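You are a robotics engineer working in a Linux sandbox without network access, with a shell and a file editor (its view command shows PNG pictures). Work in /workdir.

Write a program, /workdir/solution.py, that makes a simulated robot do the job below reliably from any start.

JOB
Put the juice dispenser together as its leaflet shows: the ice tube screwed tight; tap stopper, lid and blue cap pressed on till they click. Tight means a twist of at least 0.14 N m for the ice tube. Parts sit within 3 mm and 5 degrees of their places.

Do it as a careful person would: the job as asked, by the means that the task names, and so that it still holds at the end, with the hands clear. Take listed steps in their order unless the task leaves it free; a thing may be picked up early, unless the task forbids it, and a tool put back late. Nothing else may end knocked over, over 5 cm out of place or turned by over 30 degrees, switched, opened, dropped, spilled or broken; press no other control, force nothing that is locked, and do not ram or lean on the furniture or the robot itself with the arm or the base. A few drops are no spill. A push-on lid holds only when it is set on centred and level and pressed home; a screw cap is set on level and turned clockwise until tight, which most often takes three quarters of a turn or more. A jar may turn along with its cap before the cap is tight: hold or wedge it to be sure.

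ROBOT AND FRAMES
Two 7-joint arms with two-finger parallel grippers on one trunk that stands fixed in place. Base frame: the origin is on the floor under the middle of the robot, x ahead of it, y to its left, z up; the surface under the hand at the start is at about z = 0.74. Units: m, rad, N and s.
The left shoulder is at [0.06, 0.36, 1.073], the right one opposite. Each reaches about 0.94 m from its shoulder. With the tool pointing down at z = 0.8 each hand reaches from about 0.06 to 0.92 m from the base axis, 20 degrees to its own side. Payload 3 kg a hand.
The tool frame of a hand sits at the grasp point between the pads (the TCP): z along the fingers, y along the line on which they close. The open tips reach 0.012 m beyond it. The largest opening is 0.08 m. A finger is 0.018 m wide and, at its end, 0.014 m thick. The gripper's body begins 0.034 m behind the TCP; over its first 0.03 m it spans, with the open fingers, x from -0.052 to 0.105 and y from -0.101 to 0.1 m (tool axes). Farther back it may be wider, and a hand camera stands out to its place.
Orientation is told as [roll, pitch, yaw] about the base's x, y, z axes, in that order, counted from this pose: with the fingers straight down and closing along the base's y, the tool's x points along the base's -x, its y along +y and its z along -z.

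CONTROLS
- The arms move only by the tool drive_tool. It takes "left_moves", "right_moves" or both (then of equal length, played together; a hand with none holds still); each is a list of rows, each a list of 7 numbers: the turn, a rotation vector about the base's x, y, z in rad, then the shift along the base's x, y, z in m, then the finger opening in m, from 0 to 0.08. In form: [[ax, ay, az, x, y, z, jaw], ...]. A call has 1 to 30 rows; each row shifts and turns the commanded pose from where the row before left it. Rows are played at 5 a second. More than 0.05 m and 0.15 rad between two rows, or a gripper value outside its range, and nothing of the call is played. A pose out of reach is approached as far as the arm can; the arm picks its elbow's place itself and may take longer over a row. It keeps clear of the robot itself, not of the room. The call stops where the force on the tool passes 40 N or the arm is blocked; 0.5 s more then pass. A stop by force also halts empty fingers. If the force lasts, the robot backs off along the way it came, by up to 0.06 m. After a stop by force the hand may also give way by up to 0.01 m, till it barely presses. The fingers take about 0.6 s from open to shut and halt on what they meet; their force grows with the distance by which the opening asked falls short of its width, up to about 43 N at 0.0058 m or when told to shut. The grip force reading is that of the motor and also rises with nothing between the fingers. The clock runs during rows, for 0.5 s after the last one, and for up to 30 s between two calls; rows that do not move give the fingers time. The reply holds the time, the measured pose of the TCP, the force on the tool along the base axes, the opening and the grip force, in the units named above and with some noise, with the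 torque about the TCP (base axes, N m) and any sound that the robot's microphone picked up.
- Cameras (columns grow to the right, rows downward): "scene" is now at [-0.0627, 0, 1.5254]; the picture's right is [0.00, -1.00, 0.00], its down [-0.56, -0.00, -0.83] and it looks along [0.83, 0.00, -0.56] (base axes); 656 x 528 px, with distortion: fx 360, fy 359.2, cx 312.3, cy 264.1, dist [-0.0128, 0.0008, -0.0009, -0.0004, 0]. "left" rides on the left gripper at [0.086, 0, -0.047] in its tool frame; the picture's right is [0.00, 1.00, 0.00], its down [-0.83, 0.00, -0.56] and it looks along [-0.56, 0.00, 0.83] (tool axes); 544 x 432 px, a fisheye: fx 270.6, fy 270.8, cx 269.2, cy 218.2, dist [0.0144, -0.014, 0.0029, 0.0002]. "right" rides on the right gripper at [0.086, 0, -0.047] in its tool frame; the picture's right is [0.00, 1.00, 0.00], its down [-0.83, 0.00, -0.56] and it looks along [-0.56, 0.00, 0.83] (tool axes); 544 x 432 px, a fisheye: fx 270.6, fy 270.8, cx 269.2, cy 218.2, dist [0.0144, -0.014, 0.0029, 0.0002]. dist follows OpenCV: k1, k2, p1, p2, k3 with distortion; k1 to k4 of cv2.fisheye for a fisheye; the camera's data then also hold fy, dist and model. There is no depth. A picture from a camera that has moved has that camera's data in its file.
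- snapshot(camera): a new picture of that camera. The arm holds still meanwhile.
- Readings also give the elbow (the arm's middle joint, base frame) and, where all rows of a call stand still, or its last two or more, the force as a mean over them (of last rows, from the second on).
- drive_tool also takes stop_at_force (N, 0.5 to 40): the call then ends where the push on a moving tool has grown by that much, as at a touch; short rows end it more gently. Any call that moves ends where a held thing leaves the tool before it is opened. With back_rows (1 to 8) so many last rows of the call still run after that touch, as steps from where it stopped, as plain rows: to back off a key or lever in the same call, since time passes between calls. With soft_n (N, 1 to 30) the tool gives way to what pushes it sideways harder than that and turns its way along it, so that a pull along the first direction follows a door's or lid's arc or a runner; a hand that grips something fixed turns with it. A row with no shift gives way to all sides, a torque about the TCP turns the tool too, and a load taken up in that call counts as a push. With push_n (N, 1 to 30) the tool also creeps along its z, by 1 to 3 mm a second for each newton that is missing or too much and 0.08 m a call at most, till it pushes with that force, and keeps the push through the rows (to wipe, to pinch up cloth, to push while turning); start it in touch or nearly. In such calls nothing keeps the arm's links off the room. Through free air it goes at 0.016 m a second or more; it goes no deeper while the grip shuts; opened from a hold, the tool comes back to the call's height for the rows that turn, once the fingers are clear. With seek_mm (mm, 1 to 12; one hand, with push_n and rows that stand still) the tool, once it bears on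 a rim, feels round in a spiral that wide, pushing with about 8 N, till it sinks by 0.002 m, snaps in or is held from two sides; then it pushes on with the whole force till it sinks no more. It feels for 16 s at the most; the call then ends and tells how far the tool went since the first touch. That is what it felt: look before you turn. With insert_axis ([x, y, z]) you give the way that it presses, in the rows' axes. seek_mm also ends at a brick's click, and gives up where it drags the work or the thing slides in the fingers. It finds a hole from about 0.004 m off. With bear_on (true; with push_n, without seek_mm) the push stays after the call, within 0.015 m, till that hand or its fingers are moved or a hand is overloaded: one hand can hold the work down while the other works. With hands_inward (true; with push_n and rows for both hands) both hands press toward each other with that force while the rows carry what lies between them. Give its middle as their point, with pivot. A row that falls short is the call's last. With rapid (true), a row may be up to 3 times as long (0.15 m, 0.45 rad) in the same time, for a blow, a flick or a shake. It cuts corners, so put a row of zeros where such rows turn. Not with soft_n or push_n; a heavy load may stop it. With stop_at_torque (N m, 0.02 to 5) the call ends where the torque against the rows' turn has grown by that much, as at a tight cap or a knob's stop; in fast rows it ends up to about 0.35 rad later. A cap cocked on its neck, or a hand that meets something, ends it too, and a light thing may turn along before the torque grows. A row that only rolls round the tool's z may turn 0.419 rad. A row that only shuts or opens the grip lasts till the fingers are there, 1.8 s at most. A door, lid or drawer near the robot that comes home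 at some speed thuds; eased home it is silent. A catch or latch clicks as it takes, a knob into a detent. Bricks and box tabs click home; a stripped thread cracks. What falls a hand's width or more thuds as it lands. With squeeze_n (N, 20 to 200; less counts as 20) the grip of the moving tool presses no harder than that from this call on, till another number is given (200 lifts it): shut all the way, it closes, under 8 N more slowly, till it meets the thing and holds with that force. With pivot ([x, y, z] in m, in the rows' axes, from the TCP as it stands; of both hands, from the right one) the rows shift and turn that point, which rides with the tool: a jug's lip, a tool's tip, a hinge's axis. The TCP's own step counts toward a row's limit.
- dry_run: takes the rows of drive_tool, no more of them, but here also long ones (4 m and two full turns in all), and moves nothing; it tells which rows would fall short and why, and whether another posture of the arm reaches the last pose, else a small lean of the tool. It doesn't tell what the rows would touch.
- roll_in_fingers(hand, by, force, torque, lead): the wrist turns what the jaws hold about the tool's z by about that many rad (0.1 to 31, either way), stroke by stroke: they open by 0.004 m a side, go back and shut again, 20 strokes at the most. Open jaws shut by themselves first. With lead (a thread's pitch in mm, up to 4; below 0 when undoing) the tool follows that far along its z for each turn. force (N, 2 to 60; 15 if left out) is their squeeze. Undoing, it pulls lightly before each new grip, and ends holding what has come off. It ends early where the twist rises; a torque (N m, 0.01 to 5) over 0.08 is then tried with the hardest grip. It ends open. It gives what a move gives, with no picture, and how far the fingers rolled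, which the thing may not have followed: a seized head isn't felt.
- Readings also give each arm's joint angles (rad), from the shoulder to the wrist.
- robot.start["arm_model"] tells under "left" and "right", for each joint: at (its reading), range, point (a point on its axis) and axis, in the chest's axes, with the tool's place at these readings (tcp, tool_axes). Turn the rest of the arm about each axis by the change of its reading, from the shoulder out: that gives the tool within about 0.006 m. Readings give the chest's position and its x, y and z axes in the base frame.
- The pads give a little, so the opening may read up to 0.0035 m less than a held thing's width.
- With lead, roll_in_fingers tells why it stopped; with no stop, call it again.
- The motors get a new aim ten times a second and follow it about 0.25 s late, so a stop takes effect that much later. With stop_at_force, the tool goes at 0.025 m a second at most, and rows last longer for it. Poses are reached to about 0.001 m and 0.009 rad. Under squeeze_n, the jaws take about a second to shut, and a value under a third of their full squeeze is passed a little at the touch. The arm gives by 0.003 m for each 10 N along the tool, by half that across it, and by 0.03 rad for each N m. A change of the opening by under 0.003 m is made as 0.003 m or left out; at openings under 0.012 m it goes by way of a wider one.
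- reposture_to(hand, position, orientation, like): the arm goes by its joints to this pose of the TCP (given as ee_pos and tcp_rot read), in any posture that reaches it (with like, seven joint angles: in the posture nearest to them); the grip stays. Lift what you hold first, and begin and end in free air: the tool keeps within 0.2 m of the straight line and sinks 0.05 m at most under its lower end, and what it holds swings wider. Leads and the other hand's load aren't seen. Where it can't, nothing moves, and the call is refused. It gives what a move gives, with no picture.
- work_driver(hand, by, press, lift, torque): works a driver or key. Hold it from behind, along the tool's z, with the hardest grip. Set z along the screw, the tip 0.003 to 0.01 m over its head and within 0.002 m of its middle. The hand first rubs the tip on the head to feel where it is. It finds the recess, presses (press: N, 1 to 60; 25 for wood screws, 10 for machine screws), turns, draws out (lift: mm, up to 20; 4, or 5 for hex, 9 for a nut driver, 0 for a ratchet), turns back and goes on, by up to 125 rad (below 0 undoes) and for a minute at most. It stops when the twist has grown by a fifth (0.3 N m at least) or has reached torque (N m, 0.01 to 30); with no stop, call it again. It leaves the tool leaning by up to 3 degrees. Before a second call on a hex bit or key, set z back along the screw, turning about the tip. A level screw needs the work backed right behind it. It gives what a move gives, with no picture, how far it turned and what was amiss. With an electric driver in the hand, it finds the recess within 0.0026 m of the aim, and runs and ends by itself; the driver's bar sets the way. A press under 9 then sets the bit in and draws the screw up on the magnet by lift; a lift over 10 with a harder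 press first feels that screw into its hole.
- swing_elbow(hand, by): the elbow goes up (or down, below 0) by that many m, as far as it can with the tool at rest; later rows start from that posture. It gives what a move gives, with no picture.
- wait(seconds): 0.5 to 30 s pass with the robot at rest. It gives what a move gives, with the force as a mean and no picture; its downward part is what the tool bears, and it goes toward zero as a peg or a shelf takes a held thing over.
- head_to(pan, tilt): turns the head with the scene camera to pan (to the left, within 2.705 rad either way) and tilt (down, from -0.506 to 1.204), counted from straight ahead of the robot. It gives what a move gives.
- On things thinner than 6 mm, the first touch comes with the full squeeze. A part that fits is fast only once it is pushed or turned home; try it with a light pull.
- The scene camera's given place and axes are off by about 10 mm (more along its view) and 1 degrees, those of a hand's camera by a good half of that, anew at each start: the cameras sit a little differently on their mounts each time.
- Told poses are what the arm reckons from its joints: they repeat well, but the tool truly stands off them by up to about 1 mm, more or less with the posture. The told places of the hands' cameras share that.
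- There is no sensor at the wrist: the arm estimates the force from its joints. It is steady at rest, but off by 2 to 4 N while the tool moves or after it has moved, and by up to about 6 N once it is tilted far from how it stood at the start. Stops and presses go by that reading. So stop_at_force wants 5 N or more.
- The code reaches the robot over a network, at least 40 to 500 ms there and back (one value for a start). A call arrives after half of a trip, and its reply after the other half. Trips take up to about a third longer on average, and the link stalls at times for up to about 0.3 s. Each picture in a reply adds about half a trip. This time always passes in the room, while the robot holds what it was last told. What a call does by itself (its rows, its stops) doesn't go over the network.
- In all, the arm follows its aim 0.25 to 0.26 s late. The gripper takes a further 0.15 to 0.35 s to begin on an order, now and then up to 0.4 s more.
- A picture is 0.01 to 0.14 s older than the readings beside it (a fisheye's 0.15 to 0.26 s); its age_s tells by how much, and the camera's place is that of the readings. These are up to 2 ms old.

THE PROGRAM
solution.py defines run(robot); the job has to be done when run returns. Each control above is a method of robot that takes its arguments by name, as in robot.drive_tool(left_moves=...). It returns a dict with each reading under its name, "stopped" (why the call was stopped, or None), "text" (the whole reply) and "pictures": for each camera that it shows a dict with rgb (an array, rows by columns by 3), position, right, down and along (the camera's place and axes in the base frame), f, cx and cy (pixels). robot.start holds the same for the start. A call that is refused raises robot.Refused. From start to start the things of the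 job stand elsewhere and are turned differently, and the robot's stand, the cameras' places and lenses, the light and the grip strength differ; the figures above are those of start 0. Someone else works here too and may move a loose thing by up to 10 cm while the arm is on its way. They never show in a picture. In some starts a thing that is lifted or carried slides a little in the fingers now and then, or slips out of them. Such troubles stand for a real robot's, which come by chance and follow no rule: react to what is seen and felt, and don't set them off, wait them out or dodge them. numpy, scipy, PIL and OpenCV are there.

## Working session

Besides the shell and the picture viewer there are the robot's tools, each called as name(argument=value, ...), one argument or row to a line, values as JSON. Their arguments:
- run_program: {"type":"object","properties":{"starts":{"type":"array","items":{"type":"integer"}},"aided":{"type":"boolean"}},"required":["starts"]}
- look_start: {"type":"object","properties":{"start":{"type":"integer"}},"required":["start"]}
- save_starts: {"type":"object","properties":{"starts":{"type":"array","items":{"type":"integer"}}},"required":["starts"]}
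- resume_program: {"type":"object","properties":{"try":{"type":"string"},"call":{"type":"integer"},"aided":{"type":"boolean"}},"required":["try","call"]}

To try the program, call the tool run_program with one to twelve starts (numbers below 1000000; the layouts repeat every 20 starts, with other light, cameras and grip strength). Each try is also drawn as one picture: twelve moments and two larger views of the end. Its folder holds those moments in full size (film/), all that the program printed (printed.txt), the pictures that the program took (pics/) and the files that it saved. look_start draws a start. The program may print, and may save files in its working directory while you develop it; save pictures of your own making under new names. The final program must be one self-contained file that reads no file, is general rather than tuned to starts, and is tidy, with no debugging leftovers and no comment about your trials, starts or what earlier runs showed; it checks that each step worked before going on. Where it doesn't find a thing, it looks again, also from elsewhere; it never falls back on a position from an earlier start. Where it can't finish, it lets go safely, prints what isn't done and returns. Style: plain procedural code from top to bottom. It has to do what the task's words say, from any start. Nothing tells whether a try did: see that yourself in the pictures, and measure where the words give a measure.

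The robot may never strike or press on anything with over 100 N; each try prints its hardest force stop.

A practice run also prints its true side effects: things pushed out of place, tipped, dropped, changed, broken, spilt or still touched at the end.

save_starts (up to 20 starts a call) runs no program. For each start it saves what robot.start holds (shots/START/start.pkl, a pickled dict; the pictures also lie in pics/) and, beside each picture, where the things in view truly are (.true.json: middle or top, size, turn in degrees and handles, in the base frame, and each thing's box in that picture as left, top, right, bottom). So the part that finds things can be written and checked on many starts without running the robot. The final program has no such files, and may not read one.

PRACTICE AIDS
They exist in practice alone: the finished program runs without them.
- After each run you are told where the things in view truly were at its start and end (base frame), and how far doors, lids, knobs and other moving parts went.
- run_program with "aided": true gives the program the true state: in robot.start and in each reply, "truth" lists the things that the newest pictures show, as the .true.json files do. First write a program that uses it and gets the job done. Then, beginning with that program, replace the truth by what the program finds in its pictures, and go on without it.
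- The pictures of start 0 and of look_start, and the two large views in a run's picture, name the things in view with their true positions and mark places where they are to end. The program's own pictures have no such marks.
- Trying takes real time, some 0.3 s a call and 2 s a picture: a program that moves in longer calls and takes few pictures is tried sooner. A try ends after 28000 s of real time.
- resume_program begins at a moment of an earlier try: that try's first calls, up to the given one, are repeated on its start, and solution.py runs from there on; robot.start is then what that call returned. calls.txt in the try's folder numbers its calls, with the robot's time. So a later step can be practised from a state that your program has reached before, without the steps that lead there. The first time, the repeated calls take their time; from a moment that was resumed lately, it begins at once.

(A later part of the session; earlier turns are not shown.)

```bash
cd /workdir; cat src/10_head.py; cat src/2*.py
```

```text
"""Puts the juice dispenser together in the leaflet's order, guided by the hand cameras."""
import cv2
import numpy as np
from scipy.ndimage import grey_dilation, maximum_filter
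from scipy.optimize import least_squares
from scipy.spatial.transform import Rotation

MM = 0.001
DEG = np.pi / 180
UP = np.array([0.0, 0.0, 1.0])
PIXEL = 1 / 270  # angle of one pixel of a hand camera
FINGERS_DOWN = np.diag([-1.0, 1.0, -1.0])
CAMERA_AT = np.array([0.086, 0.0, -0.047])
CAMERA_ALONG = np.array([-0.562, 0.0, 0.827])
SIDE = {"left": 1, "right": -1}
OTHER = {"left": "right", "right": "left"}
OWN_TRAY = {"left": "tank tray", "right": "parts tray"}

# Shapes in mm, from the lowest point of a thing's axis, with x toward the tap.
#   bodies: solids of revolution, as x of the axis: (z, radius) from the bottom up
#   rims:   further circles (x, z, radius)
#   rods:   edges and thin cylinders (start, end, start radius, end radius)
#   plate:  (bottom z, top z, corners of one half of a flat base)
#   bulk:   further room that it takes (x, top z, radius)
#   mark:   (z, radius, colour) of the circle by which it is recognised
#   rest:   height over the table at which it is laid out
TRAY = dict(plate=(0, 14, [(-145, 0), (-145, 110), (-130, 125), (130, 125), (145, 110), (145, 0)]), rest=0)
COLUMN = dict(bodies={0: [(12.5, 60.5), (55, 57), (100, 62), (115, 62)]}, rims=[(0, 115, 58.3)],
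              mark=(115, 62, "orange"), rest=0)
SHAPES = {
    "tank tray": TRAY,
    "parts tray": TRAY,
    "grid's peg": dict(bodies={0: [(-24, 13), (0, 13)]}),
    "stopper's peg": dict(bodies={0: [(0, 11), (10, 11)]}),
    "column": COLUMN,
    "stand": dict(COLUMN, bodies={**COLUMN["bodies"], 97: [(12.5, 33), (17.5, 33)]},
                  rims=COLUMN["rims"] + [(97, 17.5, 30.6)],
                  rods=[(start, (69, y, 137), 0, 0) for y in (-14.3, 14.3) for start in ((69, y, 92), (61, y, 137))],
                  plate=(4.5, 10.2, [(-66, 0), (-66, 38), (-57.3, 57.8), (-38, 66), (50.7, 66), (119, 45.3),
                                     (130.3, 37), (136, 24), (136, 0)]),
                  bulk=[(56, 137, 17), (90, 12, 50)]),
    "cup": dict(bodies={0: [(0, 27.2), (2.5, 28.5), (20, 28.9)]}, rims=[(0, 20, 25.8)], mark=(20, 29, "black"), rest=4),
    "grid": dict(bodies={0: [(0.3, 21.5), (3.7, 25.3), (6.5, 25.3), (6.5, 29), (11, 29)]},
                 mark=(11, 29, "dotted"), rest=28),
    "tank": dict(bodies={0: [(4, 5), (16.6, 5)], 97: [(13.5, 11.7), (37.8, 11.7)]},
                 rims=[(0, 135, 62), (0, 134.8, 59), (0, 3.8, 55.4), (97, 37.8, 8.6)],
                 rods=[((0, 0, 10), (0, 0, 130), 55.4, 61.7), ((58, 0, 20.7), (85, 0, 20.7), 6.2, 6.2)],
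                 bulk=[(0, 135, 62)], mark=(135, 60.5, None), rest=4),
    "stopper": dict(bodies={0: [(0, 4.7), (1.9, 6.3), (3.7, 6.7), (16.8, 7), (16.8, 13.9), (28.1, 13.7), (30.2, 10.4),
                                (30.8, 7)]}, mark=(28, 14, "red"), rest=4),
    "tube": dict(bodies={0: [(0, 20.5), (14, 20.5), (14, 19.9), (168, 19.8)]}, rims=[(0, 168, 17.1), (0, 0, 7)],
                 mark=(168, 17, None), rest=4),
    "lid": dict(bodies={0: [(0.5, 56.5), (9, 58), (9, 65), (13.8, 65.2), (18, 28), (30, 28)]},
                rims=[(0, 30, 21.3), (0, 0.5, 51.4)], mark=(13.5, 65, "orange"), rest=4),
    "cap": dict(bodies={0: [(0.5, 24.5), (16.2, 24.7), (17.5, 22.5), (18.2, 19.5)]}, rims=[(0, 0.5, 20.6)],
                mark=(15, 25, "blue"), rest=4),
}
FACING = ("stand", "tank", "tank tray", "parts tray")  # things that are not round
# Weights of log red, green and blue that make a colour stand out, and the sum from which on it counts as that colour.
COLOURS = {"orange": ((2, 0, -2), -2), "red": ((2, -3, 1), 0.6), "blue": ((0, -2, 2), 0.1),
           "black": ((-0.5, -0.5, -0.5), -np.inf)}

# The parts in the leaflet's order, in mm and degrees.
#   width, opening: of the grip; tips, tilts: height of the fingertips on the part and their lean, the best first
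#   if_fallen: further leans, for a part that lies on its side
#   on, seat: the thing that takes the part, and (x, z) of its place there
#   lead_in: from how far over its place the part can touch; play: how far over it the part rests before it is home
#   peek: from where (back, sideways, up) the hand sees both the part and its place
PARTS = {
    "cup": dict(hand="right", width=57, opening=72, squeeze=20, tips=[9, 12], tilts=[33],
                on="stand", seat=(97, 12), lead_in=6, play=0, peek=(55, 0, 65)),
    "grid": dict(hand="right", width=57, opening=72, squeeze=20, tips=[3.5], tilts=[33],
                 on="stand", seat=(97, 26), lead_in=7, play=2, peek=(55, 0, 65)),
    "tank": dict(hand="left", width=3.5, opening=32, squeeze=200, tips=[110], tilts=[0],
                 on="stand", seat=(0, 105), lead_in=32, play=0, peek=(0, 60, 70)),
    "stopper": dict(hand="right", width=27, opening=41, squeeze=200, tips=[15], tilts=[25], if_fallen=[50, 62, 75],
                    on="tank", seat=(97, 22), lead_in=16, play=1.5, peek=(35, 0, 40)),
    "tube": dict(hand="left", width=39.5, opening=62, squeeze=200, tips=[144], tilts=[0],
                 on="tank", seat=(0, 5), lead_in=12, play=4, peek=(0, 0, 150)),
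    "lid": dict(hand="right", width=55, opening=72, squeeze=200, tips=[19.5], tilts=[0, 10, 20, 27, 32],
                on="tank", seat=(0, 126), lead_in=47, play=1.5, peek=(0, 125, 70)),
    "cap": dict(hand="right", width=49, opening=64, squeeze=200, tips=[4, 11], tilts=[0, 10, 20, 27, 32],
                if_fallen=[38], on="lid", seat=(0, 36), lead_in=11, play=1.5, peek=(0, 60, 40)),
}
# How a hand takes a part that has fallen over: (radius, height, width, least lean, most lean), with the lean
# of the fingers counted from the part's axis, so that 180 is from its underside.
SPARE_GRIPS = {"cup": (0, 10, 57, 155, 180), "grid": (0, 9, 57, 155, 180), "tank": (59.7, 122, 3.5, 0, 50),
               "stopper": (0, 3, 13.5, 155, 180), "tube": (0, 144, 39.5, 0, 90), "lid": (54.5, -4.5, 5.3, 145, 180),
               "cap": (0, 9, 49, 155, 180)}
# The left tool's place and orientation as it passes a part to the right one, and postures with the elbows kept in.
OFFER_AT, OFFER_TURN = [0.52, 0.0, 1.18], [-90 * DEG, -45 * DEG, 0.0]
PASSING = {"left": [0.33, -0.07, 0.04, 2.27, 1.8, 1.27, -1.45], "right": [0.28, -0.35, 0.0, 2.4, 1.55, 0.9, 0.3]}
# Grips on the stand, as (place, turn of the tool against the stand, width): the tap's fork, and the rim across from it.
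FORK, REAR_RIM = ((67, 0, 130), 0, 29), ((-59, 0, 120), 90, 6.5)
TALL = ("tank", "tube")
PRESSED = ("stopper", "lid", "cap")
TO_WALL = 0.28  # from the middle of the tank's tray
TIGHT = 0.35  # N m asked of the wrist, well over the 0.14 that the ice tube needs

readings = {}    # the newest readings of the robot
jaw = {}         # hand: the opening last asked for
parked = set()   # the hands that are out of the way
mount = {}       # camera: how it sits off its told place (shift and turn in its own axes)
table = {}       # camera: the table's height as that camera measures it
known = {}       # thing: its pose (position, axes) as last seen
home = {}        # part: its pose on its tray
held = {}        # hand: its part's name, pose in the tool's frame and width, and the tries left with this grip
in_vain = []     # the poses at which a tool failed to take or leave a part
placed = []      # the parts that are in their places
heard = []       # the sounds of the present step


# ---------------------------------------------------------------- geometry

def turned(rotation_vector):
    return Rotation.from_rotvec(rotation_vector).as_matrix()


def turn_between(axes, goal):
    return Rotation.from_matrix(goal @ axes.T).as_rotvec()


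def toward(angle):
    return np.stack([np.cos(angle), np.sin(angle), 0 * np.asarray(angle, float)], -1)


def wrapped(angle, middle=0.0):
    return (angle - middle + np.pi) % (2 * np.pi) - np.pi + middle


def unit(vectors):
    return vectors / (np.linalg.norm(vectors, axis=-1, keepdims=True) + 1e-12)


def bearing(vector):
    return np.arctan2(vector[1], vector[0])


def combined(frame, pose):
    return frame[0] + frame[1] @ pose[0], Rotation.from_matrix(frame[1] @ pose[1]).as_matrix()


def relative(frame, pose):
    return (pose[0] - frame[0]) @ frame[1], frame[1].T @ pose[1]


def inverse(pose):
    return -pose[0] @ pose[1], pose[1].T


def lean_of(pose):
    return np.arccos(np.clip(pose[1][2, 2], -1, 1))


def are_close(pose, other, millimetres, degrees):
    return (np.linalg.norm(pose[0] - other[0]) < millimetres * MM
            and np.linalg.norm(turn_between(pose[1], other[1])) < degrees * DEG)


def nudged(pose, step, frame):
    """The pose after a step (shift and turn) that is given in a frame."""
    return combined(frame, combined((step[:3], turned(step[3:])), relative(frame, pose)))


def pointing(heading, tilt=0.0):
    """Tool axes with the camera looking toward heading and the fingers leaning that way by tilt."""
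    return turned(heading * UP) @ turned([0, -tilt, 0]) @ FINGERS_DOWN


def tool(hand):
    axes = Rotation.from_euler("xyz", readings[hand + "_tcp_rot"]).as_matrix() @ FINGERS_DOWN
    return np.array(readings[hand + "_ee_pos"], float), axes


# ---------------------------------------------------------------- pictures

def look(robot, camera):
    """Takes a picture at rest and returns it with all that is needed to measure in it."""
    noted(robot.wait(seconds=0.5))
    picture = robot.snapshot(camera=camera)["pictures"][camera]
    axes = np.column_stack([picture["right"], picture["down"], picture["along"]])
    view = dict(picture, camera=camera, axes=Rotation.from_matrix(axes).as_matrix())
    if camera in SIDE:
        position, axes = tool(camera)
        view.update(position=position + axes @ CAMERA_AT, tool=(position, axes),
                    opening=readings[camera + "_opening"])
    return developed(view)


def developed(view):
    """Adds a smoothed picture with lifted shadows, and the slope that its grain alone causes."""
    image = cv2.GaussianBlur(16 * np.sqrt(np.float32(view["rgb"]) + 4), (0, 0), 0.7)
    slope = np.linalg.norm(np.diff(image[100:-100, 100:-100], axis=1), axis=-1)
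    return dict(view, image=image, grain=max(np.percentile(slope, 35), 0.5))


def eye_of(view):
    offset = mount[view["camera"]]
    return view["position"] + view["axes"] @ offset[:3], view["axes"] @ turned(offset[3:])


def pixels(view, points):
    eye, axes = eye_of(view)
    x, y, z = np.moveaxis((points - eye) @ axes, -1, 0)
    off_axis, k = np.hypot(x, y) + 1e-9, view["dist"]
    if view["model"] == "fisheye":
        angle = np.arctan2(off_axis, z)
        bent = angle * np.polyval([k[3], k[2], k[1], k[0], 1], np.minimum(angle, 1.3) ** 2)
    else:
        slope = off_axis / np.maximum(z, 1e-3)
        bent = slope * np.polyval([k[4], k[1], k[0], 1], np.minimum(slope, 1.5) ** 2)
    return np.stack([view["f"] * x * bent / off_axis + view["cx"],
                     view["fy"] * y * bent / off_axis + view["cy"]], -1)


def colours_at(view, points):
    return cv2.remap(view["image"], np.float32(pixels(view, points)), None, cv2.INTER_LINEAR,
                     borderMode=cv2.BORDER_REPLICATE)


def in_sight(view, points):
    """Which points lie in the picture and not behind the camera's own gripper."""
    height, width = view["rgb"].shape[:2]
    u, v = np.moveaxis(pixels(view, points), -1, 0)
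    inside = (u > 3) & (u < width - 4) & (v > 3) & (v < height - 4)
    if "tool" not in view:
        return inside
    position, axes = view["tool"]
    eye = (eye_of(view)[0] - position) @ axes
    ray = (points - position) @ axes - eye
    share = (eye[0] - 9 * MM) / np.maximum(-ray[..., 0], 1e-6)
    _, y, z = np.moveaxis(eye + share[..., None] * ray, -1, 0)
    fingers = (z < 14 * MM) & (abs(y) > view["opening"] / 2 - MM) | (z < -28 * MM)
    return inside & (np.hypot(u - view["cx"], v - view["cy"]) < 262) & ~(fingers & (share < 1.1))


def cones_of(name):
    """The slices of a thing's solid bodies, as (x, bottom z, bottom radius, top z, top radius)."""
    return [(x, *low, *high) for x, profile in SHAPES[name].get("bodies", {}).items()
            for low, high in zip(profile, profile[1:]) if high[0] > low[0]]


def hidden_by(name, pose, points, eye):
    """Which points are covered by the solid bodies of a thing."""
    start = (points - pose[0]) @ pose[1] / MM
    ray = (eye - points) @ pose[1] / MM
    rise = np.where(abs(ray[:, 2]) < 1e-6, 1e-6, ray[:, 2])
    covered = np.zeros(len(points), bool)
    for x, low, low_radius, high, high_radius in cones_of(name):
        across = start[:, :2] - (x, 0)
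        ends = np.sort([(low + 0.2 - start[:, 2]) / rise, (high - 0.2 - start[:, 2]) / rise], axis=0).clip(0, 1)
        nearest = -(across * ray[:, :2]).sum(1) / ((ray[:, :2] ** 2).sum(1) + 1e-9)
        for share in (nearest.clip(*ends), *ends):
            radius = np.interp(start[:, 2] + share * rise, (low, high), (low_radius, high_radius))
            distance = np.linalg.norm(across + share[:, None] * ray[:, :2], axis=1)
            covered |= (ends[1] > ends[0]) & (distance < radius - 0.4)
    return covered


def circle(x, z, radius):
    return (x, 0, z) + radius * toward(np.linspace(0, 2 * np.pi, 40 + int(radius)))


def curves_of(name, eye):
    """The sharp edges and the contours of a thing as chains of points, for an eye in its own frame (mm)."""
    shape = SHAPES[name]
    curves = [circle(*rim) for rim in shape.get("rims", [])]
    for x, profile in shape.get("bodies", {}).items():
        slopes = unit(np.diff([(profile[0][0], 0), *profile, (profile[-1][0], 0)], axis=0))
        for (z, radius), below, above in zip(profile, slopes, slopes[1:]):
            ring = circle(x, z, radius)
            outward = ((eye - ring) * (ring - (x, 0, z))).sum(1) / radius
            faces = [rise * outward > widening * (eye[2] - z) for rise, widening in (below, above)]
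            shows = (faces[0] != faces[1]) | faces[0] & (below @ above < 0.4)
            curves.append(np.where(shows[:, None], ring, np.nan))
    rods = shape.get("rods", []) + [((x, 0, low), (x, 0, high), low_radius, high_radius)
                                    for x, low, low_radius, high, high_radius in cones_of(name)]
    for start, end, start_radius, end_radius in rods:
        along = np.subtract(end, start)
        level = (eye - start) @ along / (along @ along)
        out = eye - start - level * along
        cosine = (start_radius + level * (end_radius - start_radius)) / (np.linalg.norm(out) + 1e-9)
        for side in (1, -1)[:2 if start_radius else 1] if abs(cosine) < 1 else ():
            normal = cosine * unit(out) + side * np.sqrt(1 - cosine ** 2) * unit(np.cross(along, out))
            curves.append(np.linspace(start + start_radius * normal, end + end_radius * normal,
                                      5 + int(np.linalg.norm(along) / 6)))
    bottom, top, corners = shape.get("plate", (0, 0, []))
    for side in (1, -1):
        for (x0, y0), (x1, y1) in zip(corners, corners[1:]):
            faces_eye = (y0 - y1) * (eye[0] - x0) + (x1 - x0) * (side * eye[1] - y0) > 0
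            z = bottom if faces_eye else top
            curves.append(np.linspace((x0, side * y0, z), (x1, side * y1, z), 3 + int(np.hypot(x1 - x0, y1 - y0) / 8)))
    return curves


def outline(view, name, pose):
    """Points and steps along those edges of a thing that the picture should show."""
    eye = eye_of(view)[0]
    curves = curves_of(name, (eye - pose[0]) @ pose[1] / MM)
    points = np.vstack([(curve[1:] + curve[:-1]) / 2 for curve in curves]) * MM @ pose[1].T + pose[0]
    steps = np.vstack([np.diff(curve, axis=0) for curve in curves]) * MM @ pose[1].T
    seen = in_sight(view, points) & ~np.isnan(points[:, 0])
    for other, other_pose in {**known, name: pose}.items():
        seen[seen] = ~hidden_by(other, other_pose, points[seen], eye)
    return points[seen], steps[seen]


def edges_near(view, name, pose, span):
    """Scans across a thing's outline, span pixels to each side in half pixels, for edges in the picture.

    Gives the points, their worth (length in pixels), how their place in the picture (pixels)
    follows a shift of the point, and the strength and exact place of the edges on each scan.
    """
    points, steps = outline(view, name, pose)
    if len(points) < 8:
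        return None
    rays = points - eye_of(view)[0]
    pixel = np.linalg.norm(rays, axis=1, keepdims=True) * PIXEL
    across = np.cross(steps, unit(rays))
    worth = np.linalg.norm(across / pixel, axis=1).clip(0, 8)
    across = unit(across)
    along = np.cross(unit(rays), across)
    places = np.arange(-2 * span - 2, 2 * span + 3) / 2
    scans = points[:, None] + places[:, None] * (across * pixel)[:, None]
    colour = sum(colours_at(view, scans + shift * (along * pixel)[:, None]) for shift in (-1.3, 0, 1.3)) / 3
    slope = np.linalg.norm(colour[:, 2:] - colour[:, :-2], axis=-1)
    before, middle, after = slope[:, :-2], slope[:, 1:-1], slope[:, 2:]
    peak = (middle > before) & (middle >= after)
    strength = peak * middle ** 2 / (middle ** 2 + (2.5 * view["grain"]) ** 2)
    place = places[2:-2] + peak * 0.25 * (after - before) / np.maximum(2 * middle - before - after, 1e-6)
    return points, worth, across / pixel, strength, place


def leverage(points, follow, frame):
    """How the points move in the picture when their thing shifts and turns in a frame."""
    return np.hstack([follow @ frame[1], np.cross(points - frame[0], follow) @ frame[1]])


def support(views, name, pose, tolerance=1.0):
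    """The share of a thing's outline that has an edge in the pictures, and that outline's length."""
    found = length = 0.0
    for view in views:
        edges = edges_near(view, name, pose, int(2 * tolerance) + 1)
        if edges:
            _, worth, _, strength, place = edges
            found += worth @ (strength * np.exp(-0.5 * (place / tolerance) ** 2)).max(1)
            length += worth.sum()
    return found / (length + 20), length


def roughly_fitted(views, name, pose, slack, frame):
    """Tries many poses within slack (shifts and turns), in ever closer rounds, and keeps the best."""
    trials = np.random.default_rng(0).uniform(-1, 1, (3000, 6))
    for narrowing in (1, 0.4, 0.15):
        steps, score = trials * slack * narrowing, np.zeros(len(trials))
        for view in views:
            distance = np.linalg.norm(frame[0] - eye_of(view)[0])
            span = int(np.clip(narrowing * (1.5 * slack[:3].max() / distance + 0.6 * slack[3:].max()) / PIXEL, 4, 50))
            edges = edges_near(view, name, pose, span)
            if edges:
                points, worth, follow, strength, _ = edges
                width = int(3 + span / 3)
                near = grey_dilation(strength, structure=-np.linspace(-1, 1, 2 * width + 1)[None] ** 2).clip(0)
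                column = np.rint(2 * leverage(points, follow, frame) @ steps.T).astype(int) + 2 * span
                score += worth @ np.take_along_axis(near, column.clip(0, 4 * span), 1)
        pose = nudged(pose, steps[score.argmax()] * score.any(), frame)
    return pose


def refined(views, poses, slacks, frames, camera_slack=np.zeros(6)):
    """Draws the outlines of things onto the nearest edges; with camera_slack the mount is fitted too."""
    names, camera = list(poses), views[0]["camera"]
    slack = np.concatenate([slacks[name] for name in names] + [camera_slack])
    moved = np.zeros(len(slack))
    for tolerance in (2.0, 1.4, 1.0, 0.7, 0.7):
        normal, pull = np.eye(len(slack)), -moved
        for view in views:
            for index, name in enumerate(names):
                edges = edges_near(view, name, poses[name], 4)
                if not edges:
                    continue
                points, worth, follow, strength, place = edges
                weights = strength / (1 + (place / tolerance) ** 2) ** 2
                best = np.arange(len(points)), weights.argmax(1)
                rows = np.zeros((len(points), len(slack)))
                rows[:, 6 * index:6 * index + 6] = leverage(points, follow, frames[name])
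                rows[:, -6:] = -leverage(points, follow, eye_of(view))
                weighted = (rows * slack).T * weights[best] * worth / 4
                normal, pull = normal + weighted @ (rows * slack), pull + weighted @ place[best]
        step = np.linalg.solve(normal, pull)
        moved += step
        steps = (step * slack).reshape(-1, 6)
        poses = {name: nudged(poses[name], steps[index], frames[name]) for index, name in enumerate(names)}
        mount[camera] = mount[camera] + steps[-1]
    return poses


def fitted(views, name, pose, slack, frame=None):
    """The pose that fits the pictures best within slack (mm and degrees, in frame or the thing's own)."""
    slack, frame = np.array(slack, float) * np.repeat([MM, DEG], 3), frame or pose
    pose = roughly_fitted(views, name, pose, slack, frame)
    return refined(views, {name: pose}, {name: slack / 2}, {name: frame})[name]


def plan_view(view, centre, half, step):
    """The picture redrawn on the level plane through centre, the plane's points, and which are seen."""
    ticks = np.arange(-half, half + step / 2, step)
    points = centre + np.stack(np.meshgrid(ticks, ticks, [0.0], indexing="ij"), -1)[:, :, 0]
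    return colours_at(view, points), points, in_sight(view, points)


def likeness(view, name, position, half):
    """Maps, around position, how much the picture looks like the thing's marking circle in shape and colour."""
    height, radius, colour = SHAPES[name]["mark"]
    margin = int(radius) + 12
    image, points, seen = plan_view(view, position + height * MM * UP, (half + margin) * MM, MM)
    x, y = np.mgrid[-margin:margin + 1, -margin:margin + 1]
    distance, angle = np.hypot(x, y), np.arctan2(y, x)
    ring = np.exp(-0.5 * ((distance - radius) / 1.2) ** 2)
    ring /= ring.sum()
    along_x, along_y = np.gradient(image, axis=(0, 1))
    energy = (along_x ** 2 + along_y ** 2).sum(-1)
    weight = seen / (energy + view["grain"] ** 2)
    roundness = (cv2.filter2D((along_x ** 2 - along_y ** 2).sum(-1) * weight, -1, ring * np.cos(2 * angle))
                 + cv2.filter2D(2 * (along_x * along_y).sum(-1) * weight, -1, ring * np.sin(2 * angle)))
    contrast = np.zeros_like(roundness)
    if colour:
        tone = 2 * np.log(image)
        if colour == "dotted":
            cue = 9 * np.float64(cv2.morphologyEx(tone.mean(-1), cv2.MORPH_BLACKHAT, np.ones((7, 7))).clip(0, 0.7))
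        else:
            cue = np.maximum(tone @ COLOURS[colour][0], COLOURS[colour][1])
        inner, outer = (cv2.filter2D(cue * seen, -1, zone / zone.sum())
                        / (cv2.filter2D(1.0 * seen, -1, zone / zone.sum()) + 1e-3)
                        for zone in (distance < 0.65 * radius, abs(distance - radius - 7) < 4.5))
        contrast = (inner - outer).clip(-1, 1) * (cv2.filter2D(1.0 * seen, -1, ring) > 0.3)
    cut = slice(margin, -margin)
    return roundness[cut, cut], contrast[cut, cut], points[cut, cut] - height * MM * UP


def candidates(views, name, position, half, count):
    """The likeliest places of an upright thing at position's height, as (score, place), the best first."""
    score = 0
    for view in views:
        roundness, contrast, places = likeness(view, name, position, half)
        score = score + cv2.GaussianBlur(maximum_filter(roundness, 3) + 0.5 * contrast, (0, 0), 0.8)
    peaks = np.argwhere(score == maximum_filter(score, 15))
    peaks = sorted(map(tuple, peaks), key=lambda peak: -score[peak])[:count]
    return [(score[peak] / len(views), places[peak]) for peak in peaks]


def lying_poses(views, name, spot, half):
    """Poses of a long part on its side, one for each heading: where a strip of its size is greyer than all around."""
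    length, radius = SHAPES[name]["mark"][:2]
    plans = [plan_view(view, spot + (radius + 7) * MM * UP, (half + 105) * MM, 3 * MM) for view in views]
    grey = sum(np.where(seen, -np.ptp(np.log(image), axis=-1), -0.3).clip(-0.3) for image, _, seen in plans)
    x, y = np.mgrid[-105:106:3, -105:106:3]
    poses = []
    for angle in np.arange(0, 360, 5) * DEG:
        along, across = abs(x * np.cos(angle) + y * np.sin(angle)), abs(y * np.cos(angle) - x * np.sin(angle))
        beyond = np.maximum(along - length / 2, across - radius)
        strip, around = beyond < 0, (beyond > 6) & (beyond < 18)
        score = cv2.filter2D(grey, -1, strip / strip.sum() - around / around.sum())
        middle = plans[0][1].reshape(-1, 3)[score.argmax()]
        poses.append((middle - length / 2 * MM * toward(angle), turned(angle * UP) @ turned([0, np.pi / 2, 0])))
    return poses


def best_facing(views, name, pose):
    """The pose turned about its own axis as fits the pictures best."""
    poses = [(pose[0], pose[1] @ turned(angle * UP)) for angle in np.arange(0, 360, 4) * DEG]
    return max(poses, key=lambda each: support(views, name, each, 2.5)[0]) if name in FACING else pose


def find_trays(view):
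    """The poses of the teal trays in a picture, from left to right."""
    step = 3 * MM
    centre = np.array([0.6, 0.1, table[view["camera"]] + 10 * MM])
    image, points, seen = plan_view(view, centre, 0.7, step)
    red, green, blue = np.moveaxis(2 * np.log(image), -1, 0)
    teal = seen & (green - red > 0.2) & (blue - red > 0.12) & (blue - green < 0.3)
    teal = cv2.morphologyEx(np.uint8(teal), cv2.MORPH_OPEN, np.ones((3, 3)))
    teal = cv2.morphologyEx(teal, cv2.MORPH_CLOSE, np.ones((9, 9)))
    trays = []
    for contour in cv2.findContours(teal, cv2.RETR_EXTERNAL, cv2.CHAIN_APPROX_SIMPLE)[0]:
        corners = cv2.boxPoints(cv2.minAreaRect(contour))[:, ::-1] * step
        short, long = sorted(np.diff(corners[:3], axis=0), key=np.linalg.norm)
        if abs(np.linalg.norm(short) - 0.25) < 0.04 and abs(np.linalg.norm(long) - 0.29) < 0.05:
            position = points[0, 0] + [*corners.mean(0), -10 * MM]
            trays.append((position, turned(bearing(long * np.sign(long[0])) * UP)))
    return sorted(trays, key=lambda pose: -pose[0][1])
```

```bash
cd /workdir; cat src/30_motion.py
```

```text
# ---------------------------------------------------------------- moving

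def shoulder(hand):
    return np.array([0.06, 0.36 * SIDE[hand], 1.073])


def overreach(hand, position, axes):
    """By how much the wrist would lie beyond its comfortable reach (negative within it)."""
    wrist = position - 0.207 * axes[:, 2] - shoulder(hand)
    return np.hypot(np.linalg.norm(wrist[:2]) - 0.088, wrist[2]) - 0.70


def within_reach(hand, position, axes):
    inward = unit((shoulder(hand) - position) * [1, 1, 0])
    while overreach(hand, position, axes) > 0 and (shoulder(hand) - position) @ inward > 0.3:
        position = position + 5 * MM * inward
    return position


def easy_heading(hand, position):
    """The heading at which the wrist is in the middle of its range."""
    return bearing(position - shoulder(hand)) - SIDE[hand] * 45 * DEG


def heading_of(hand, position, axes):
    """How far the tool is turned about the vertical, apart from its lean."""
    turn = axes @ FINGERS_DOWN
    return wrapped(np.arctan2(turn[1, 0] - turn[0, 1], turn[0, 0] + turn[1, 1]), easy_heading(hand, position))


def arm_balls(hand, position, axes, opening):
    """Centres and radii (mm) of balls that together fill a hand and, about, its forearm with the broad wrist."""
    half = opening / MM / 2
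    balls = [(0, side * (half + out), z, radius) for side in (1, -1)
             for out, z, radius in ((6, 4, 9), (9, -12, 11), (20, -28, 12))]
    balls += [(x, y, -62, 28) for x in (-24, 20) for y in (-72, -36, 0, 36, 72)]
    balls += [(0, y, -92, 32) for y in (-84, -45, 45, 84)]
    balls += [(83, -15, -51, 10), (83, 15, -51, 10), (80, 0, -70, 25), (0, 0, -120, 58), (0, 0, -200, 78)]
    wrist = position - 0.207 * axes[:, 2]
    wrist = wrist + 0.088 * unit((shoulder(hand) - wrist) * [1, 1, 0])
    along = unit(shoulder(hand) + 0.28 * UP - wrist)
    forearm = [wrist + back * along + side * unit(np.cross(along, UP))
               for back, side in ((0, -0.06), (0, 0.06), (0.08, -0.05), (0.08, 0.05), (0.18, 0))]
    return (np.vstack([position + np.array(balls)[:, :3] * MM @ axes.T, forearm]),
            np.append(np.array(balls)[:, 3], [55] * len(forearm)))


def room_of(name):
    """Cylinders (x, bottom z, top z, radius) that hold a thing."""
    return ([(x, bottom, top, max(low, high)) for x, bottom, low, top, high in cones_of(name)]
            + [(x, 0, top, radius) for x, top, radius in SHAPES[name].get("bulk", [])])


def rims_of(name, pose=(np.zeros(3), np.eye(3))):
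    """Points all round the outside of a thing."""
    rims = [(x, 0, z) + radius * toward(np.arange(12) * np.pi / 6) for x, bottom, top, radius in room_of(name)
            for z in np.linspace(bottom, top, 2 + int((top - bottom) / 40))]
    return pose[0] + np.vstack(rims) * MM @ pose[1].T


def gap_to_things(centres, radii, apart_from):
    """The least gap between some balls and the known things.

    The room behind the trays, where the leaflet leans, and the wall's side of the table count as taken.
    """
    gaps = [100.0]
    for name, pose in known.items():
        if name not in apart_from:
            x, y, z = ((centres - pose[0]) @ pose[1] / MM).T
            if SHAPES[name] is TRAY:
                to_rim = abs(np.maximum(abs(x) - 142, abs(y) - 122)) - 3
                gaps += list(np.hypot(to_rim.clip(0), (z - 14).clip(0)) - radii)
                gaps += list(0.85 * (175 - x + 0.6 * z) - radii)
            if name == "tank tray":
                gaps += list((pose[0][1] + TO_WALL - centres[:, 1]) / MM - radii)
            for middle, bottom, top, radius in room_of(name):
                beyond = np.maximum(z - top, bottom - z).clip(0)
                gaps += list(np.hypot((np.hypot(x - middle, y) - radius).clip(0), beyond) - radii)
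    return min(gaps) * MM


def clearance(hand, position, axes, opening, apart_from=()):
    """The least gap between the known things and the hand with what it holds; none where it has failed before."""
    if any(are_close((position, axes), pose, 8, 25) for pose in in_vain):
        return -5 * MM
    centres, radii = arm_balls(hand, position, axes, opening)
    if hand in held and held[hand]["name"] not in apart_from:
        name = held[hand]["name"]
        rims = rims_of(name, combined((position, axes), held[hand]["pose"]))
        centres, radii, apart_from = np.vstack([centres, rims]), np.append(radii, [1] * len(rims)), (*apart_from, name)
    return gap_to_things(centres, radii, apart_from)


def floor_under(hand, points):
    """The height of the table, or of a tray's floor, under some points."""
    on_trays = [(abs((points - known[tray][0]) @ known[tray][1])[..., :2] < (0.145, 0.125)).all(-1)
                for tray in OWN_TRAY.values()]
    return table[hand] + 4 * MM * np.any(on_trays, axis=0)


def over_floor(hand, position, axes, opening):
    """How high the lowest corner of the fingertips or of the gripper's body is over the floor under it."""
    half = opening / MM / 2
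    corners = [(x, side * y, z) for side in (1, -1) for x, y, z in (
        (-9, half + 12, 12), (9, half + 12, 12), (-52, 100, -34), (52, 100, -34), (105, 25, -34), (105, 25, -90))]
    corners = position + np.array(corners) * MM @ axes.T
    return (corners[:, 2] - floor_under(hand, corners)).min()


def awkwardness(hand, name, pose, opening):
    """How ill a pose of the tool at a part suits the arm and the room around; over 10 it is hardly possible."""
    reach, floor = overreach(hand, *pose) / MM, over_floor(hand, *pose, opening) / MM
    room = clearance(hand, *pose, opening, (name, name + "'s peg")) / MM
    swing = heading_of(hand, *pose) - easy_heading(hand, pose[0])
    return (3 * max(reach, 0) + max(-370 - reach, 0) / 30 + max(8 - room, 0) / 2 + 3 * max(2 - room, 0)
            + 5 * max(-floor, 0) + swing ** 2 / 2 + 3 * np.arccos(-pose[1][2, 2].clip(-1, 1)) ** 2)


def noted(reply):
    """Takes in a reply, and gives the reason of a stop, if any."""
    readings.update(reply)
    heard.extend(line for line in reply["text"].split("\n") if line.startswith("heard"))
    for hand, grip in held.items():
        known[grip["name"]] = combined(tool(hand), grip["pose"])
    return reply["stopped"]


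def drive(robot, hand, steps, **options):
    """Plays steps (turn and shift) with the opening kept; gives the reason of a stop, if any."""
    parked.discard(hand)
    for first in range(0, len(steps), 30):
        rows = [[*map(float, step), float(jaw[hand])] for step in steps[first:first + 30]]
        stopped = noted(robot.drive_tool(**{hand + "_moves": rows}, **options))
        if stopped:
            return stopped
    return None


def set_jaw(robot, hand, opening, **options):
    jaw[hand] = opening
    drive(robot, hand, [np.zeros(6)], **options)


def path_between(hand, start, end, pace):
    """Poses along a straight line, closer where it sinks, turning the way round that the wrist can."""
    shift, swing = end[0] - start[0], heading_of(hand, *end) - heading_of(hand, *start)
    lean = turn_between(start[1], turned(-swing * UP) @ end[1])
    count = int(max(np.linalg.norm(shift) / pace, -shift[2] / 0.016, (abs(swing) + np.linalg.norm(lean)) / 0.13)) + 1
    return [(start[0] + share * shift, turned(share * swing * UP) @ turned(share * lean) @ start[1])
            for share in np.linspace(0, 1, count + 1)]


def steps_along(path):
    return [[*turn_between(a[1], b[1]), *(b[0] - a[0])] for a, b in zip(path, path[1:])]


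def can_follow(robot, hand, poses):
    """Whether the arm, as it stands, reaches all these poses one after the other."""
    rows = []
    for start, end in zip([tool(hand), *poses], poses):
        path = path_between(hand, start, end, 0.03)
        rows += steps_along([path[0], path[len(path) // 2], path[-1]])
    try:
        text = robot.dry_run(**{hand + "_moves": [[*map(float, row), 0.05] for row in rows]})["text"]
    except robot.Refused as refusal:
        text = str(refusal)
    trace("dry", None, None, text=text[:200])
    return "every row is in reach" in text


def is_at(hand, position, axes, tolerance):
    """Whether the tool is within tolerance (mm and degrees alike) of a pose."""
    return are_close(tool(hand), (position, axes), tolerance, tolerance)


def move(robot, hand, position, axes):
    """Goes in a straight line, gently where that leads close to a thing, and makes up once for what is left."""
    for tolerance in (2, 5):
        path = path_between(hand, tool(hand), (position, axes), 0.03 if hand in held else 0.045)
        gaps = [clearance(hand, *pose, jaw[hand]) for pose in path]
        care = dict(stop_at_force=15) if min(gaps) < min(4 * MM, gaps[0] - MM) else {}
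        stopped = drive(robot, hand, steps_along(path), **care)
        if stopped:
            raise RuntimeError(f"the {hand} hand was stopped: {stopped}")
        if is_at(hand, position, axes, tolerance):
            return
    raise RuntimeError(f"the {hand} hand fell short of its aim")


def feel(robot, hand, position, axes, pace, force):
    """Goes slowly in a straight line and tells whether it was stopped by a touch."""
    touched = drive(robot, hand, steps_along(path_between(hand, tool(hand), (position, axes), pace)),
                    stop_at_force=force)
    if not touched and not is_at(hand, position, axes, 5):
        raise RuntimeError(f"the {hand} hand fell short of its aim")
    return bool(touched)


def raised(hand, pose, height):
    """The pose taken up to at least a height, and inward as far as the arm needs for that."""
    position, axes = pose
    if position[2] > height - 3 * MM:
        return pose
    return within_reach(hand, np.array([*position[:2], height]), axes), axes


def rise(robot, hand, by):
    move(robot, hand, *raised(hand, tool(hand), tool(hand)[0][2] + by))


def route(hand, start, goal, lowest=0.0):
    """The corners of a way that rises till it is clear, goes across and comes down."""
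    for height in np.arange(max(lowest, min(start[0][2], goal[0][2], 1.2)), 1.25, 0.015):
        corners = [raised(hand, pose, height) for pose in (start, goal)]
        if all(clearance(hand, *pose, jaw[hand]) > 12 * MM for pose in path_between(hand, *corners, 0.02)):
            break
    return [*corners, goal]


def travel(robot, hand, position, axes, lowest=0.0):
    for corner in route(hand, tool(hand), (position, axes), lowest):
        if not is_at(hand, *corner, 2):
            move(robot, hand, *corner)


def is_twisted(hand):
    """Whether the arm has wound itself up about its shoulder or its forearm."""
    return any(np.abs(readings[hand + "_joint angles"])[[0, 2, 4]] > (1.9, 1.9, 1.4))


def succeeds(robot, step, *arguments):
    """Does a step, and tells whether it worked."""
    try:
        step(robot, *arguments)
    except (RuntimeError, robot.Refused) as trouble:
        print("Trouble:", trouble)
        return False
    return True


def swing_arm(robot, hand, position, orientation, posture):
    """Takes the tool to a pose by the arm's joints, which end as near to a posture as they can."""
    parked.discard(hand)
    stopped = noted(robot.reposture_to(hand=hand, position=[*map(float, position)],
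                                       orientation=[*map(float, orientation)], like=posture))
    if stopped:
        raise RuntimeError(f"the {hand} hand was stopped: {stopped}")


def park(robot, hand):
    """Takes a hand up and out of the way, and unwinds its arm to the posture that it had at the start."""
    if hand in parked:
        return
    tray = known.get(OWN_TRAY[hand])
    outward = max(tray[0][1] * SIDE[hand] + 0.08, 0.38) if tray else 0.42
    position = np.array([0.4, outward * SIDE[hand], 1.1])
    unwound = position, np.zeros(3), robot.start[hand + "_joint angles"]
    is_high = tool(hand)[0][2] > 1.15 and is_twisted(hand)
    if is_high or not succeeds(robot, travel, hand, position, pointing(0), 0 if tray else 1.06):
        succeeds(robot, move, hand, *raised(hand, tool(hand), 1.12))
        swing_arm(robot, hand, *unwound)
    else:
        succeeds(robot, swing_arm, hand, *unwound)
    parked.add(hand)


def view_from(robot, hand, target, heading, tilt, distance, lowest):
    """Takes a picture of a target from about that distance, with the hand turned (degrees) as given."""
    axes = pointing(heading * DEG, tilt * DEG)
    position = target - axes @ (CAMERA_AT + distance * CAMERA_ALONG)
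    leftmost = known["tank tray"][0][1] + TO_WALL - 0.15
    position = within_reach(hand, np.array([position[0], min(position[1], leftmost), max(position[2], lowest)]), axes)
    while clearance(hand, position, axes, jaw[hand]) < 20 * MM and position[2] < 1.24:
        position = within_reach(hand, position + 10 * MM * UP, axes)
    park(robot, OTHER[hand])
    travel(robot, hand, position, axes, lowest)
    return look(robot, hand)
```

```bash
cd /workdir; cat src/40_find.py
```

```text
# ---------------------------------------------------------------- finding things

def rest_height(camera, name):
    return table[camera] + SHAPES[name]["rest"] * MM


def seat_of(name):
    """The pose that a part has in its place."""
    x, z = PARTS[name]["seat"]
    return combined(known[PARTS[name]["on"]], (np.array([x, 0, z]) * MM, np.eye(3)))


def is_there(views, name, pose, least=0.5):
    """Whether the pictures show the thing in that pose, by the least share of its outline and by its colour."""
    share, axis, contrast = support(views, name, pose)[0], pose[1][:, 2], 1
    if name in PARTS and name not in TALL:
        under_mark = pose[0] + SHAPES[name]["mark"][0] * MM * (axis * (0.9 + 0.1 * axis[2]) - UP)
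        contrast = max(likeness(view, name, under_mark, 1)[1].max() for view in views)
    trace("is_there", name, pose, share=share, contrast=contrast)
    if name == "cup":  # the empty ring on the stand has much the same outline, but is not dark inside
        return share > 0.5 and share + contrast / 4 > 0.74
    if name == "grid" and axis[2] < 0:  # its underside shows no holes, and so looks like the cup
        return share > least and contrast < 0.2 and np.linalg.norm((pose[0] - known["cup"][0])[:2]) > 30 * MM
    return share > least and contrast > 0.2


def found(views, name, around, half):
    """Searches pictures for an upright thing within half (mm) of a place; gives the best score and pose."""
    results = []
    for score, position in candidates(views, name, around, half, 3):
        if not results or score > 0.7 * results[0][0]:
            pose = best_facing(views, name, (position, np.eye(3)))
            pose = fitted(views, name, pose, (5, 5, 1, 0, 0, 6 * (name in FACING)))
            results.append((score, support(views, name, pose)[0], pose))
    score, share, pose = max(results, key=lambda result: result[0] * result[1])
    trace("found", name, pose, score=score, share=share)
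    return score * share, pose


def rough_place(view, name, around):
    """Where a round thing seems to be to a camera that is not yet calibrated."""
    spots = [spot for lift in (-12, 0, 12) for spot in candidates([view], name, around + lift * MM * UP, 130, 1)]
    position = max(spots, key=lambda spot: spot[0])[1]
    ray = unit(position + SHAPES[name]["mark"][0] * MM * UP - eye_of(view)[0])
    frame = position, Rotation.align_vectors([ray], [UP])[0].as_matrix()
    return fitted([view], name, (position, np.eye(3)), (5, 5, 30, 0, 0, 0), frame)[0]


def calibrate(views, anchor, around, names):
    """Works out how a hand's camera sits on its mount, from pictures of the same things taken from all sides."""
    hand = views[0]["camera"]
    mount[hand] = np.zeros(6)
    around = np.array([*around[:2], rest_height(hand, anchor)])
    places = [rough_place(view, anchor, around) for view in views]

    def misfit(guess):
        errors = [(place + view["axes"] @ guess[3:] - guess[:3]) / (2 * MM) for view, place in zip(views, places)]
        return np.concatenate([*errors, guess[3:] / (20 * MM), [(guess[2] - around[2]) / MM]])

    rough = least_squares(misfit, [*np.median(places, 0), 0, 0, 0], loss="soft_l1", x_scale=MM)
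    mount[hand][:3] = rough.x[3:]
    poses = {}
    for name in names:
        score, pose = found(views, name, np.array([*rough.x[:2], rest_height(hand, name)]), 10 if poses == {} else 260)
        if score > 0.3:
            known[name] = poses[name] = pose
    slacks = {name: np.array([5 * MM, 5 * MM, 0.2 * MM, 0, 0, 5 * DEG * (name in FACING)]) for name in poses}
    for _ in range(2):
        poses = refined(views, poses, slacks, poses, np.repeat([10 * MM, DEG], 3))
        known.update(poses)
    if names[0] not in poses or any(support([view], names[0], poses[names[0]])[0] < 0.65 for view in views):
        return False
    table[hand] += np.mean([pose[0][2] - rest_height(hand, name) for name, pose in poses.items()])
    trace("mount " + hand, None, None, shift=mount[hand][:3] / MM, turn=mount[hand][3:] / DEG, rough=rough.fun[:-4].std() * 2, table=table[hand] / MM)
    return True


def middle_of_trays():
    return (known["tank tray"][0] + known["parts tray"][0]) / 2


def survey_trays(robot):
    """Finds both trays with the head's camera, with the arms out of its sight."""
    for hand in SIDE:
        park(robot, hand)
    for pan, tilt in ((0, 0.6), (0.3, 0.75), (-0.3, 0.75), (0.5, 0.6), (0, 0.9)):
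        noted(robot.head_to(pan=pan, tilt=tilt))
        trays = find_trays(look(robot, "scene"))
        if len(trays) == 2:
            known["tank tray"], known["parts tray"] = trays
            return
    raise RuntimeError("the two trays are nowhere to be seen")


def survey_left(robot, swing):
    """Calibrates the left camera on the stand, and finds the tank and the tube."""
    middle, tray = middle_of_trays(), known["tank tray"][0]
    views = [view_from(robot, "left", middle + 0.09 * UP, heading + swing, tilt, distance, 0.96)
             for heading, tilt, distance in ((0, 20, 0.22), (45, 0, 0.25), (-45, -20, 0.25), (-100, 0, 0.22))]
    if not calibrate(views, "column", middle, ["stand"]):
        raise RuntimeError("the left camera's pictures of the stand do not agree")
    views = [view_from(robot, "left", tray + 0.11 * UP, heading + swing, tilt, 0.25, 0.98)
             for heading, tilt in ((-30, 0), (20, -15))]
    known["tank tray"] = fitted(views, "tank tray", known["tank tray"], (35, 35, 0, 0, 0, 5))
    for name in ("tank", "tube"):
        known[name] = found(views, name, np.array([*tray[:2], rest_height("left", name)]), 220)[1]
    for name in ("tank", "tube"):
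        if not is_there(views, name, known[name]):
            search(robot, name)


def survey_right(robot, swing):
    """Calibrates the right camera on the small parts, and finds these."""
    tray, names = known["parts tray"][0], ["lid", "cup", "grid", "stopper", "cap"]
    views = [view_from(robot, "right", tray + 0.02 * UP, heading + swing, *rest) for heading, *rest
             in ((-45, 0, 0.25, 0.9), (0, 25, 0.22, 0.85), (45, -20, 0.25, 0.9), (100, 0, 0.2, 0.9))]
    if not calibrate(views, "lid", tray, names):
        raise RuntimeError("the right camera's pictures of the lid do not agree")
    known["parts tray"] = fitted(views, "parts tray", known["parts tray"], (35, 35, 0, 0, 0, 5))
    for name in names:
        if name not in known or not is_there(views, name, known[name]):
            search(robot, name)
    known["grid's peg"], known["stopper's peg"] = known["grid"], known["stopper"]


def note_place(name, pose):
    """Keeps a thing's new place at the height that it had; all that is built together with it has moved along."""
    built, old = ["stand", *placed], known[name]
    pose = np.array([*pose[0][:2], old[0][2]]), pose[1]
    for other in built if name in built else [name]:
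        known[other] = combined(pose, relative(old, known[other]))


def refitted(view, name, near, far, frame):
    """A thing's pose within the near slack of what is known, or within the far one where that fits clearly better."""
    kept, moved = (fitted([view], name, known[name], slack, frame) for slack in (near, far))
    return moved if support([view], name, moved)[0] > support([view], name, kept)[0] + 0.1 else kept


def seen_again(view, name):
    """Measures a thing anew where it was, or else around there; tells whether it is in the picture."""
    turn, level = name in FACING, (known[name][0], np.eye(3))
    pose = refitted(view, name, (0.7, 0.7, 0.5, 0, 0, 0.5 * turn), (6, 6, 1, 0, 0, 4 * turn), level)
    if not is_there([view], name, pose, 0.54):
        elsewhere = found([view], name, known[name][0], 130)[1]
        if lean_of(pose) < 5 * DEG and is_there([view], name, elsewhere, 0.62):
            pose = elsewhere
        elif not is_there([view], name, pose, 0.42 if name == "stand" else 0.5):
            return False
    note_place(name, pose)
    return True


def poses_through(name, point):
    """Poses of a part in all attitudes, with its axis through a point."""
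    attitudes = [turned(heading * DEG * UP) @ turned([0, lean * DEG, 0]) for lean in range(0, 181, 30)
                 for heading in range(0, 360, 30 if lean % 180 else 6 if name in FACING else 360)]
    return [(point - share * SHAPES[name]["mark"][0] * MM * axes[:, 2], axes)
            for axes in attitudes for share in (1, 0.8, 0.4, 0)]


def middle_of(name, pose):
    return pose[0] + pose[1] @ [0, 0, rims_of(name)[:, 2].max() / 2]


def is_taken(point, name):
    """Whether a point lies inside a known thing other than the named one."""
    return any(hidden_by(other, known[other], point[None], point + MM * UP)[0] for other in known if other != name)


def is_near_seat(name, pose, millimetres=50):
    return lean_of(pose) < 40 * DEG and np.linalg.norm(pose[0] - seat_of(name)[0]) < millimetres * MM


def can_rest(name, pose, floor):
    """Whether a pose is neither sunk into the floor or into another thing, nor high in the air."""
    is_free = is_near_seat(name, pose) or not is_taken(middle_of(name, pose), name)
    return is_free and -8 * MM < rims_of(name, pose)[:, 2].min() - floor < 45 * MM


def evidence(views, name, pose, tolerance=1.0):
    """By how much the edges that are seen on a thing's outline outweigh those that are missing."""
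    share, length = support(views, name, pose, tolerance)
    return (share - 0.4) * np.sqrt(length)


def likely_marks(views, name, spot, half):
    """Up to six separate points, at various heights over a spot, where a loose part's marking circle may be."""
    mark = SHAPES[name]["mark"][0]
    spots = [each for level in sorted({10 - mark, 22 - mark, 2, 14, 28, 40})
             for each in candidates(views, name, spot + level * MM * UP, half, 5)]
    points = []
    for _, position in sorted(spots, key=lambda each: -each[0]):
        point = position + mark * MM * UP
        is_free = is_near_seat(name, (position, np.eye(3))) or not is_taken(point - 4 * MM * UP, name)
        if is_free and all(np.linalg.norm(point - other) > 11 * MM for other in points):
            points.append(point)
    return points[:6]


def resting_pose(views, name, spot, half):
    """The likeliest pose of a loose part within half (mm) of a spot on its floor, however it lies, or None."""
    turn, distance = 6 * (name in FACING), np.linalg.norm(spot - eye_of(views[0])[0])

    def likeliest(poses, count):
        return sorted(poses, key=lambda pose: -evidence(views, name, pose, 4 * MM / (distance * PIXEL)))[:count]

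    def settled(pose):
        pose = fitted(views, name, pose, (10, 10, 10, 20, 20, turn), (middle_of(name, pose), pose[1]))
        return fitted(views, name, pose, (3, 3, 3, 6, 6, turn))

    def doubt(pose):
        return -evidence(views, name, pose) * (1.1 if abs(pose[1][2, 2]) > 0.9999 else 1)

    starts = [seat_of(name), known.get(name, seat_of(name))]
    if name in TALL:
        starts += likeliest(lying_poses(views, name, spot, half), 10)
    for point in likely_marks(views, name, spot, half):
        poses = [pose for pose in poses_through(name, point) if can_rest(name, pose, spot[2])]
        for low, high, count in ((0, 15, 1), (15, 165, 4), (165, 181, 1)):
            starts += likeliest([pose for pose in poses if low <= lean_of(pose) / DEG < high], count)
    poses = [fitted(views, name, start, (7, 7, 8, 0, 0, turn)) for start in starts] + [*map(settled, starts)]
    poses += [settled(best_facing(views, name, pose)) for pose in sorted(poses, key=doubt)[:8]]
    for pose in sorted(poses, key=doubt):
        if can_rest(name, pose, spot[2]) and is_there(views, name, pose, 0.6):
            return pose
    return None


def looked_over(robot, hand, target, swing, distance, lowest):
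    """Two pictures of a target from above, taken from two sides."""
    return [view_from(robot, hand, target, (heading + swing) * SIDE[hand], tilt, distance, lowest)
            for heading, tilt in ((10, -15), (-60, -5))]


def search_built(robot, hand, name):
    """Looks for the stand, or a part that is built onto it, around where it was."""
    for swing in (0, 45, -45):
        views = looked_over(robot, hand, middle_of(name, known[name]), swing, 0.26, 1.05 if "tank" in placed else 0.98)
        pose = found(views, name, known[name][0], 200)[1]
        if is_there(views, name, pose, 0.6):
            return note_place(name, pose)
    raise RuntimeError(f"the {name} is nowhere to be seen")


def search(robot, name):
    """Looks for a loose part where it was, at its seat and over the rest of the table, and then at it from close."""
    hand, seat = PARTS[name]["hand"], seat_of(name)[0]
    tray, under_seat = known[OWN_TRAY[hand]][0], seat[2] + (PARTS[name]["lead_in"] - 42) * MM
    last = known.pop(name)[0] if name in known else tray
    for place, swing in ((last, 0), (seat, 0), (last, 45), (middle_of_trays(), 0), (tray, 0), (tray, -45)):
        floor = max(under_seat, table[hand]) if place is seat else table[hand]
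        target = np.array([*place[:2], floor + SHAPES[name]["mark"][0] * MM / 2])
        views = looked_over(robot, hand, target, swing, 0.26, 1.05 if "tank" in placed else 0.98)
        if pose := resting_pose(views, name, np.array([*place[:2], floor]), 80 if floor > table[hand] else 220):
            known[name], target = pose, middle_of(name, pose)
            views = looked_over(robot, hand, target, swing, 0.24 if name in TALL else 0.16, 0)
            if pose := resting_pose(views, name, np.array([*target[:2], floor]), 60 if name in TALL else 20):
                trace("resting", name, pose, share=support(views, name, pose)[0], lean=lean_of(pose) / DEG)
                return known.update({name: pose})
            del known[name]
    raise RuntimeError(f"the {name} is nowhere to be seen")


def measure_grip(view):
    """Measures how the part lies in the fingers, where it may have slid; tells whether it was made out there."""
    hand = view["camera"]
    name = held[hand]["name"]
    pose = refitted(view, name, (0.5, 1, 0.5, 0.3, 1, 0.3), (8, 1, 10, 1, 10, 1), view["tool"])
    if name in FACING:
        known[name] = pose
        pose = fitted([view], name, pose, (0.3, 0.3, 0.3, 0, 0, 7))
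    trace("grip", name, pose, share=support([view], name, pose)[0], shift=(relative(view["tool"], pose)[0] - held[hand]["pose"][0]) / MM, turn=turn_between(held[hand]["pose"][1], relative(view["tool"], pose)[1]) / DEG)
    if support([view], name, pose)[0] < 0.48:
        return False
    known[name], held[hand]["pose"] = pose, relative(view["tool"], pose)
    return True
```

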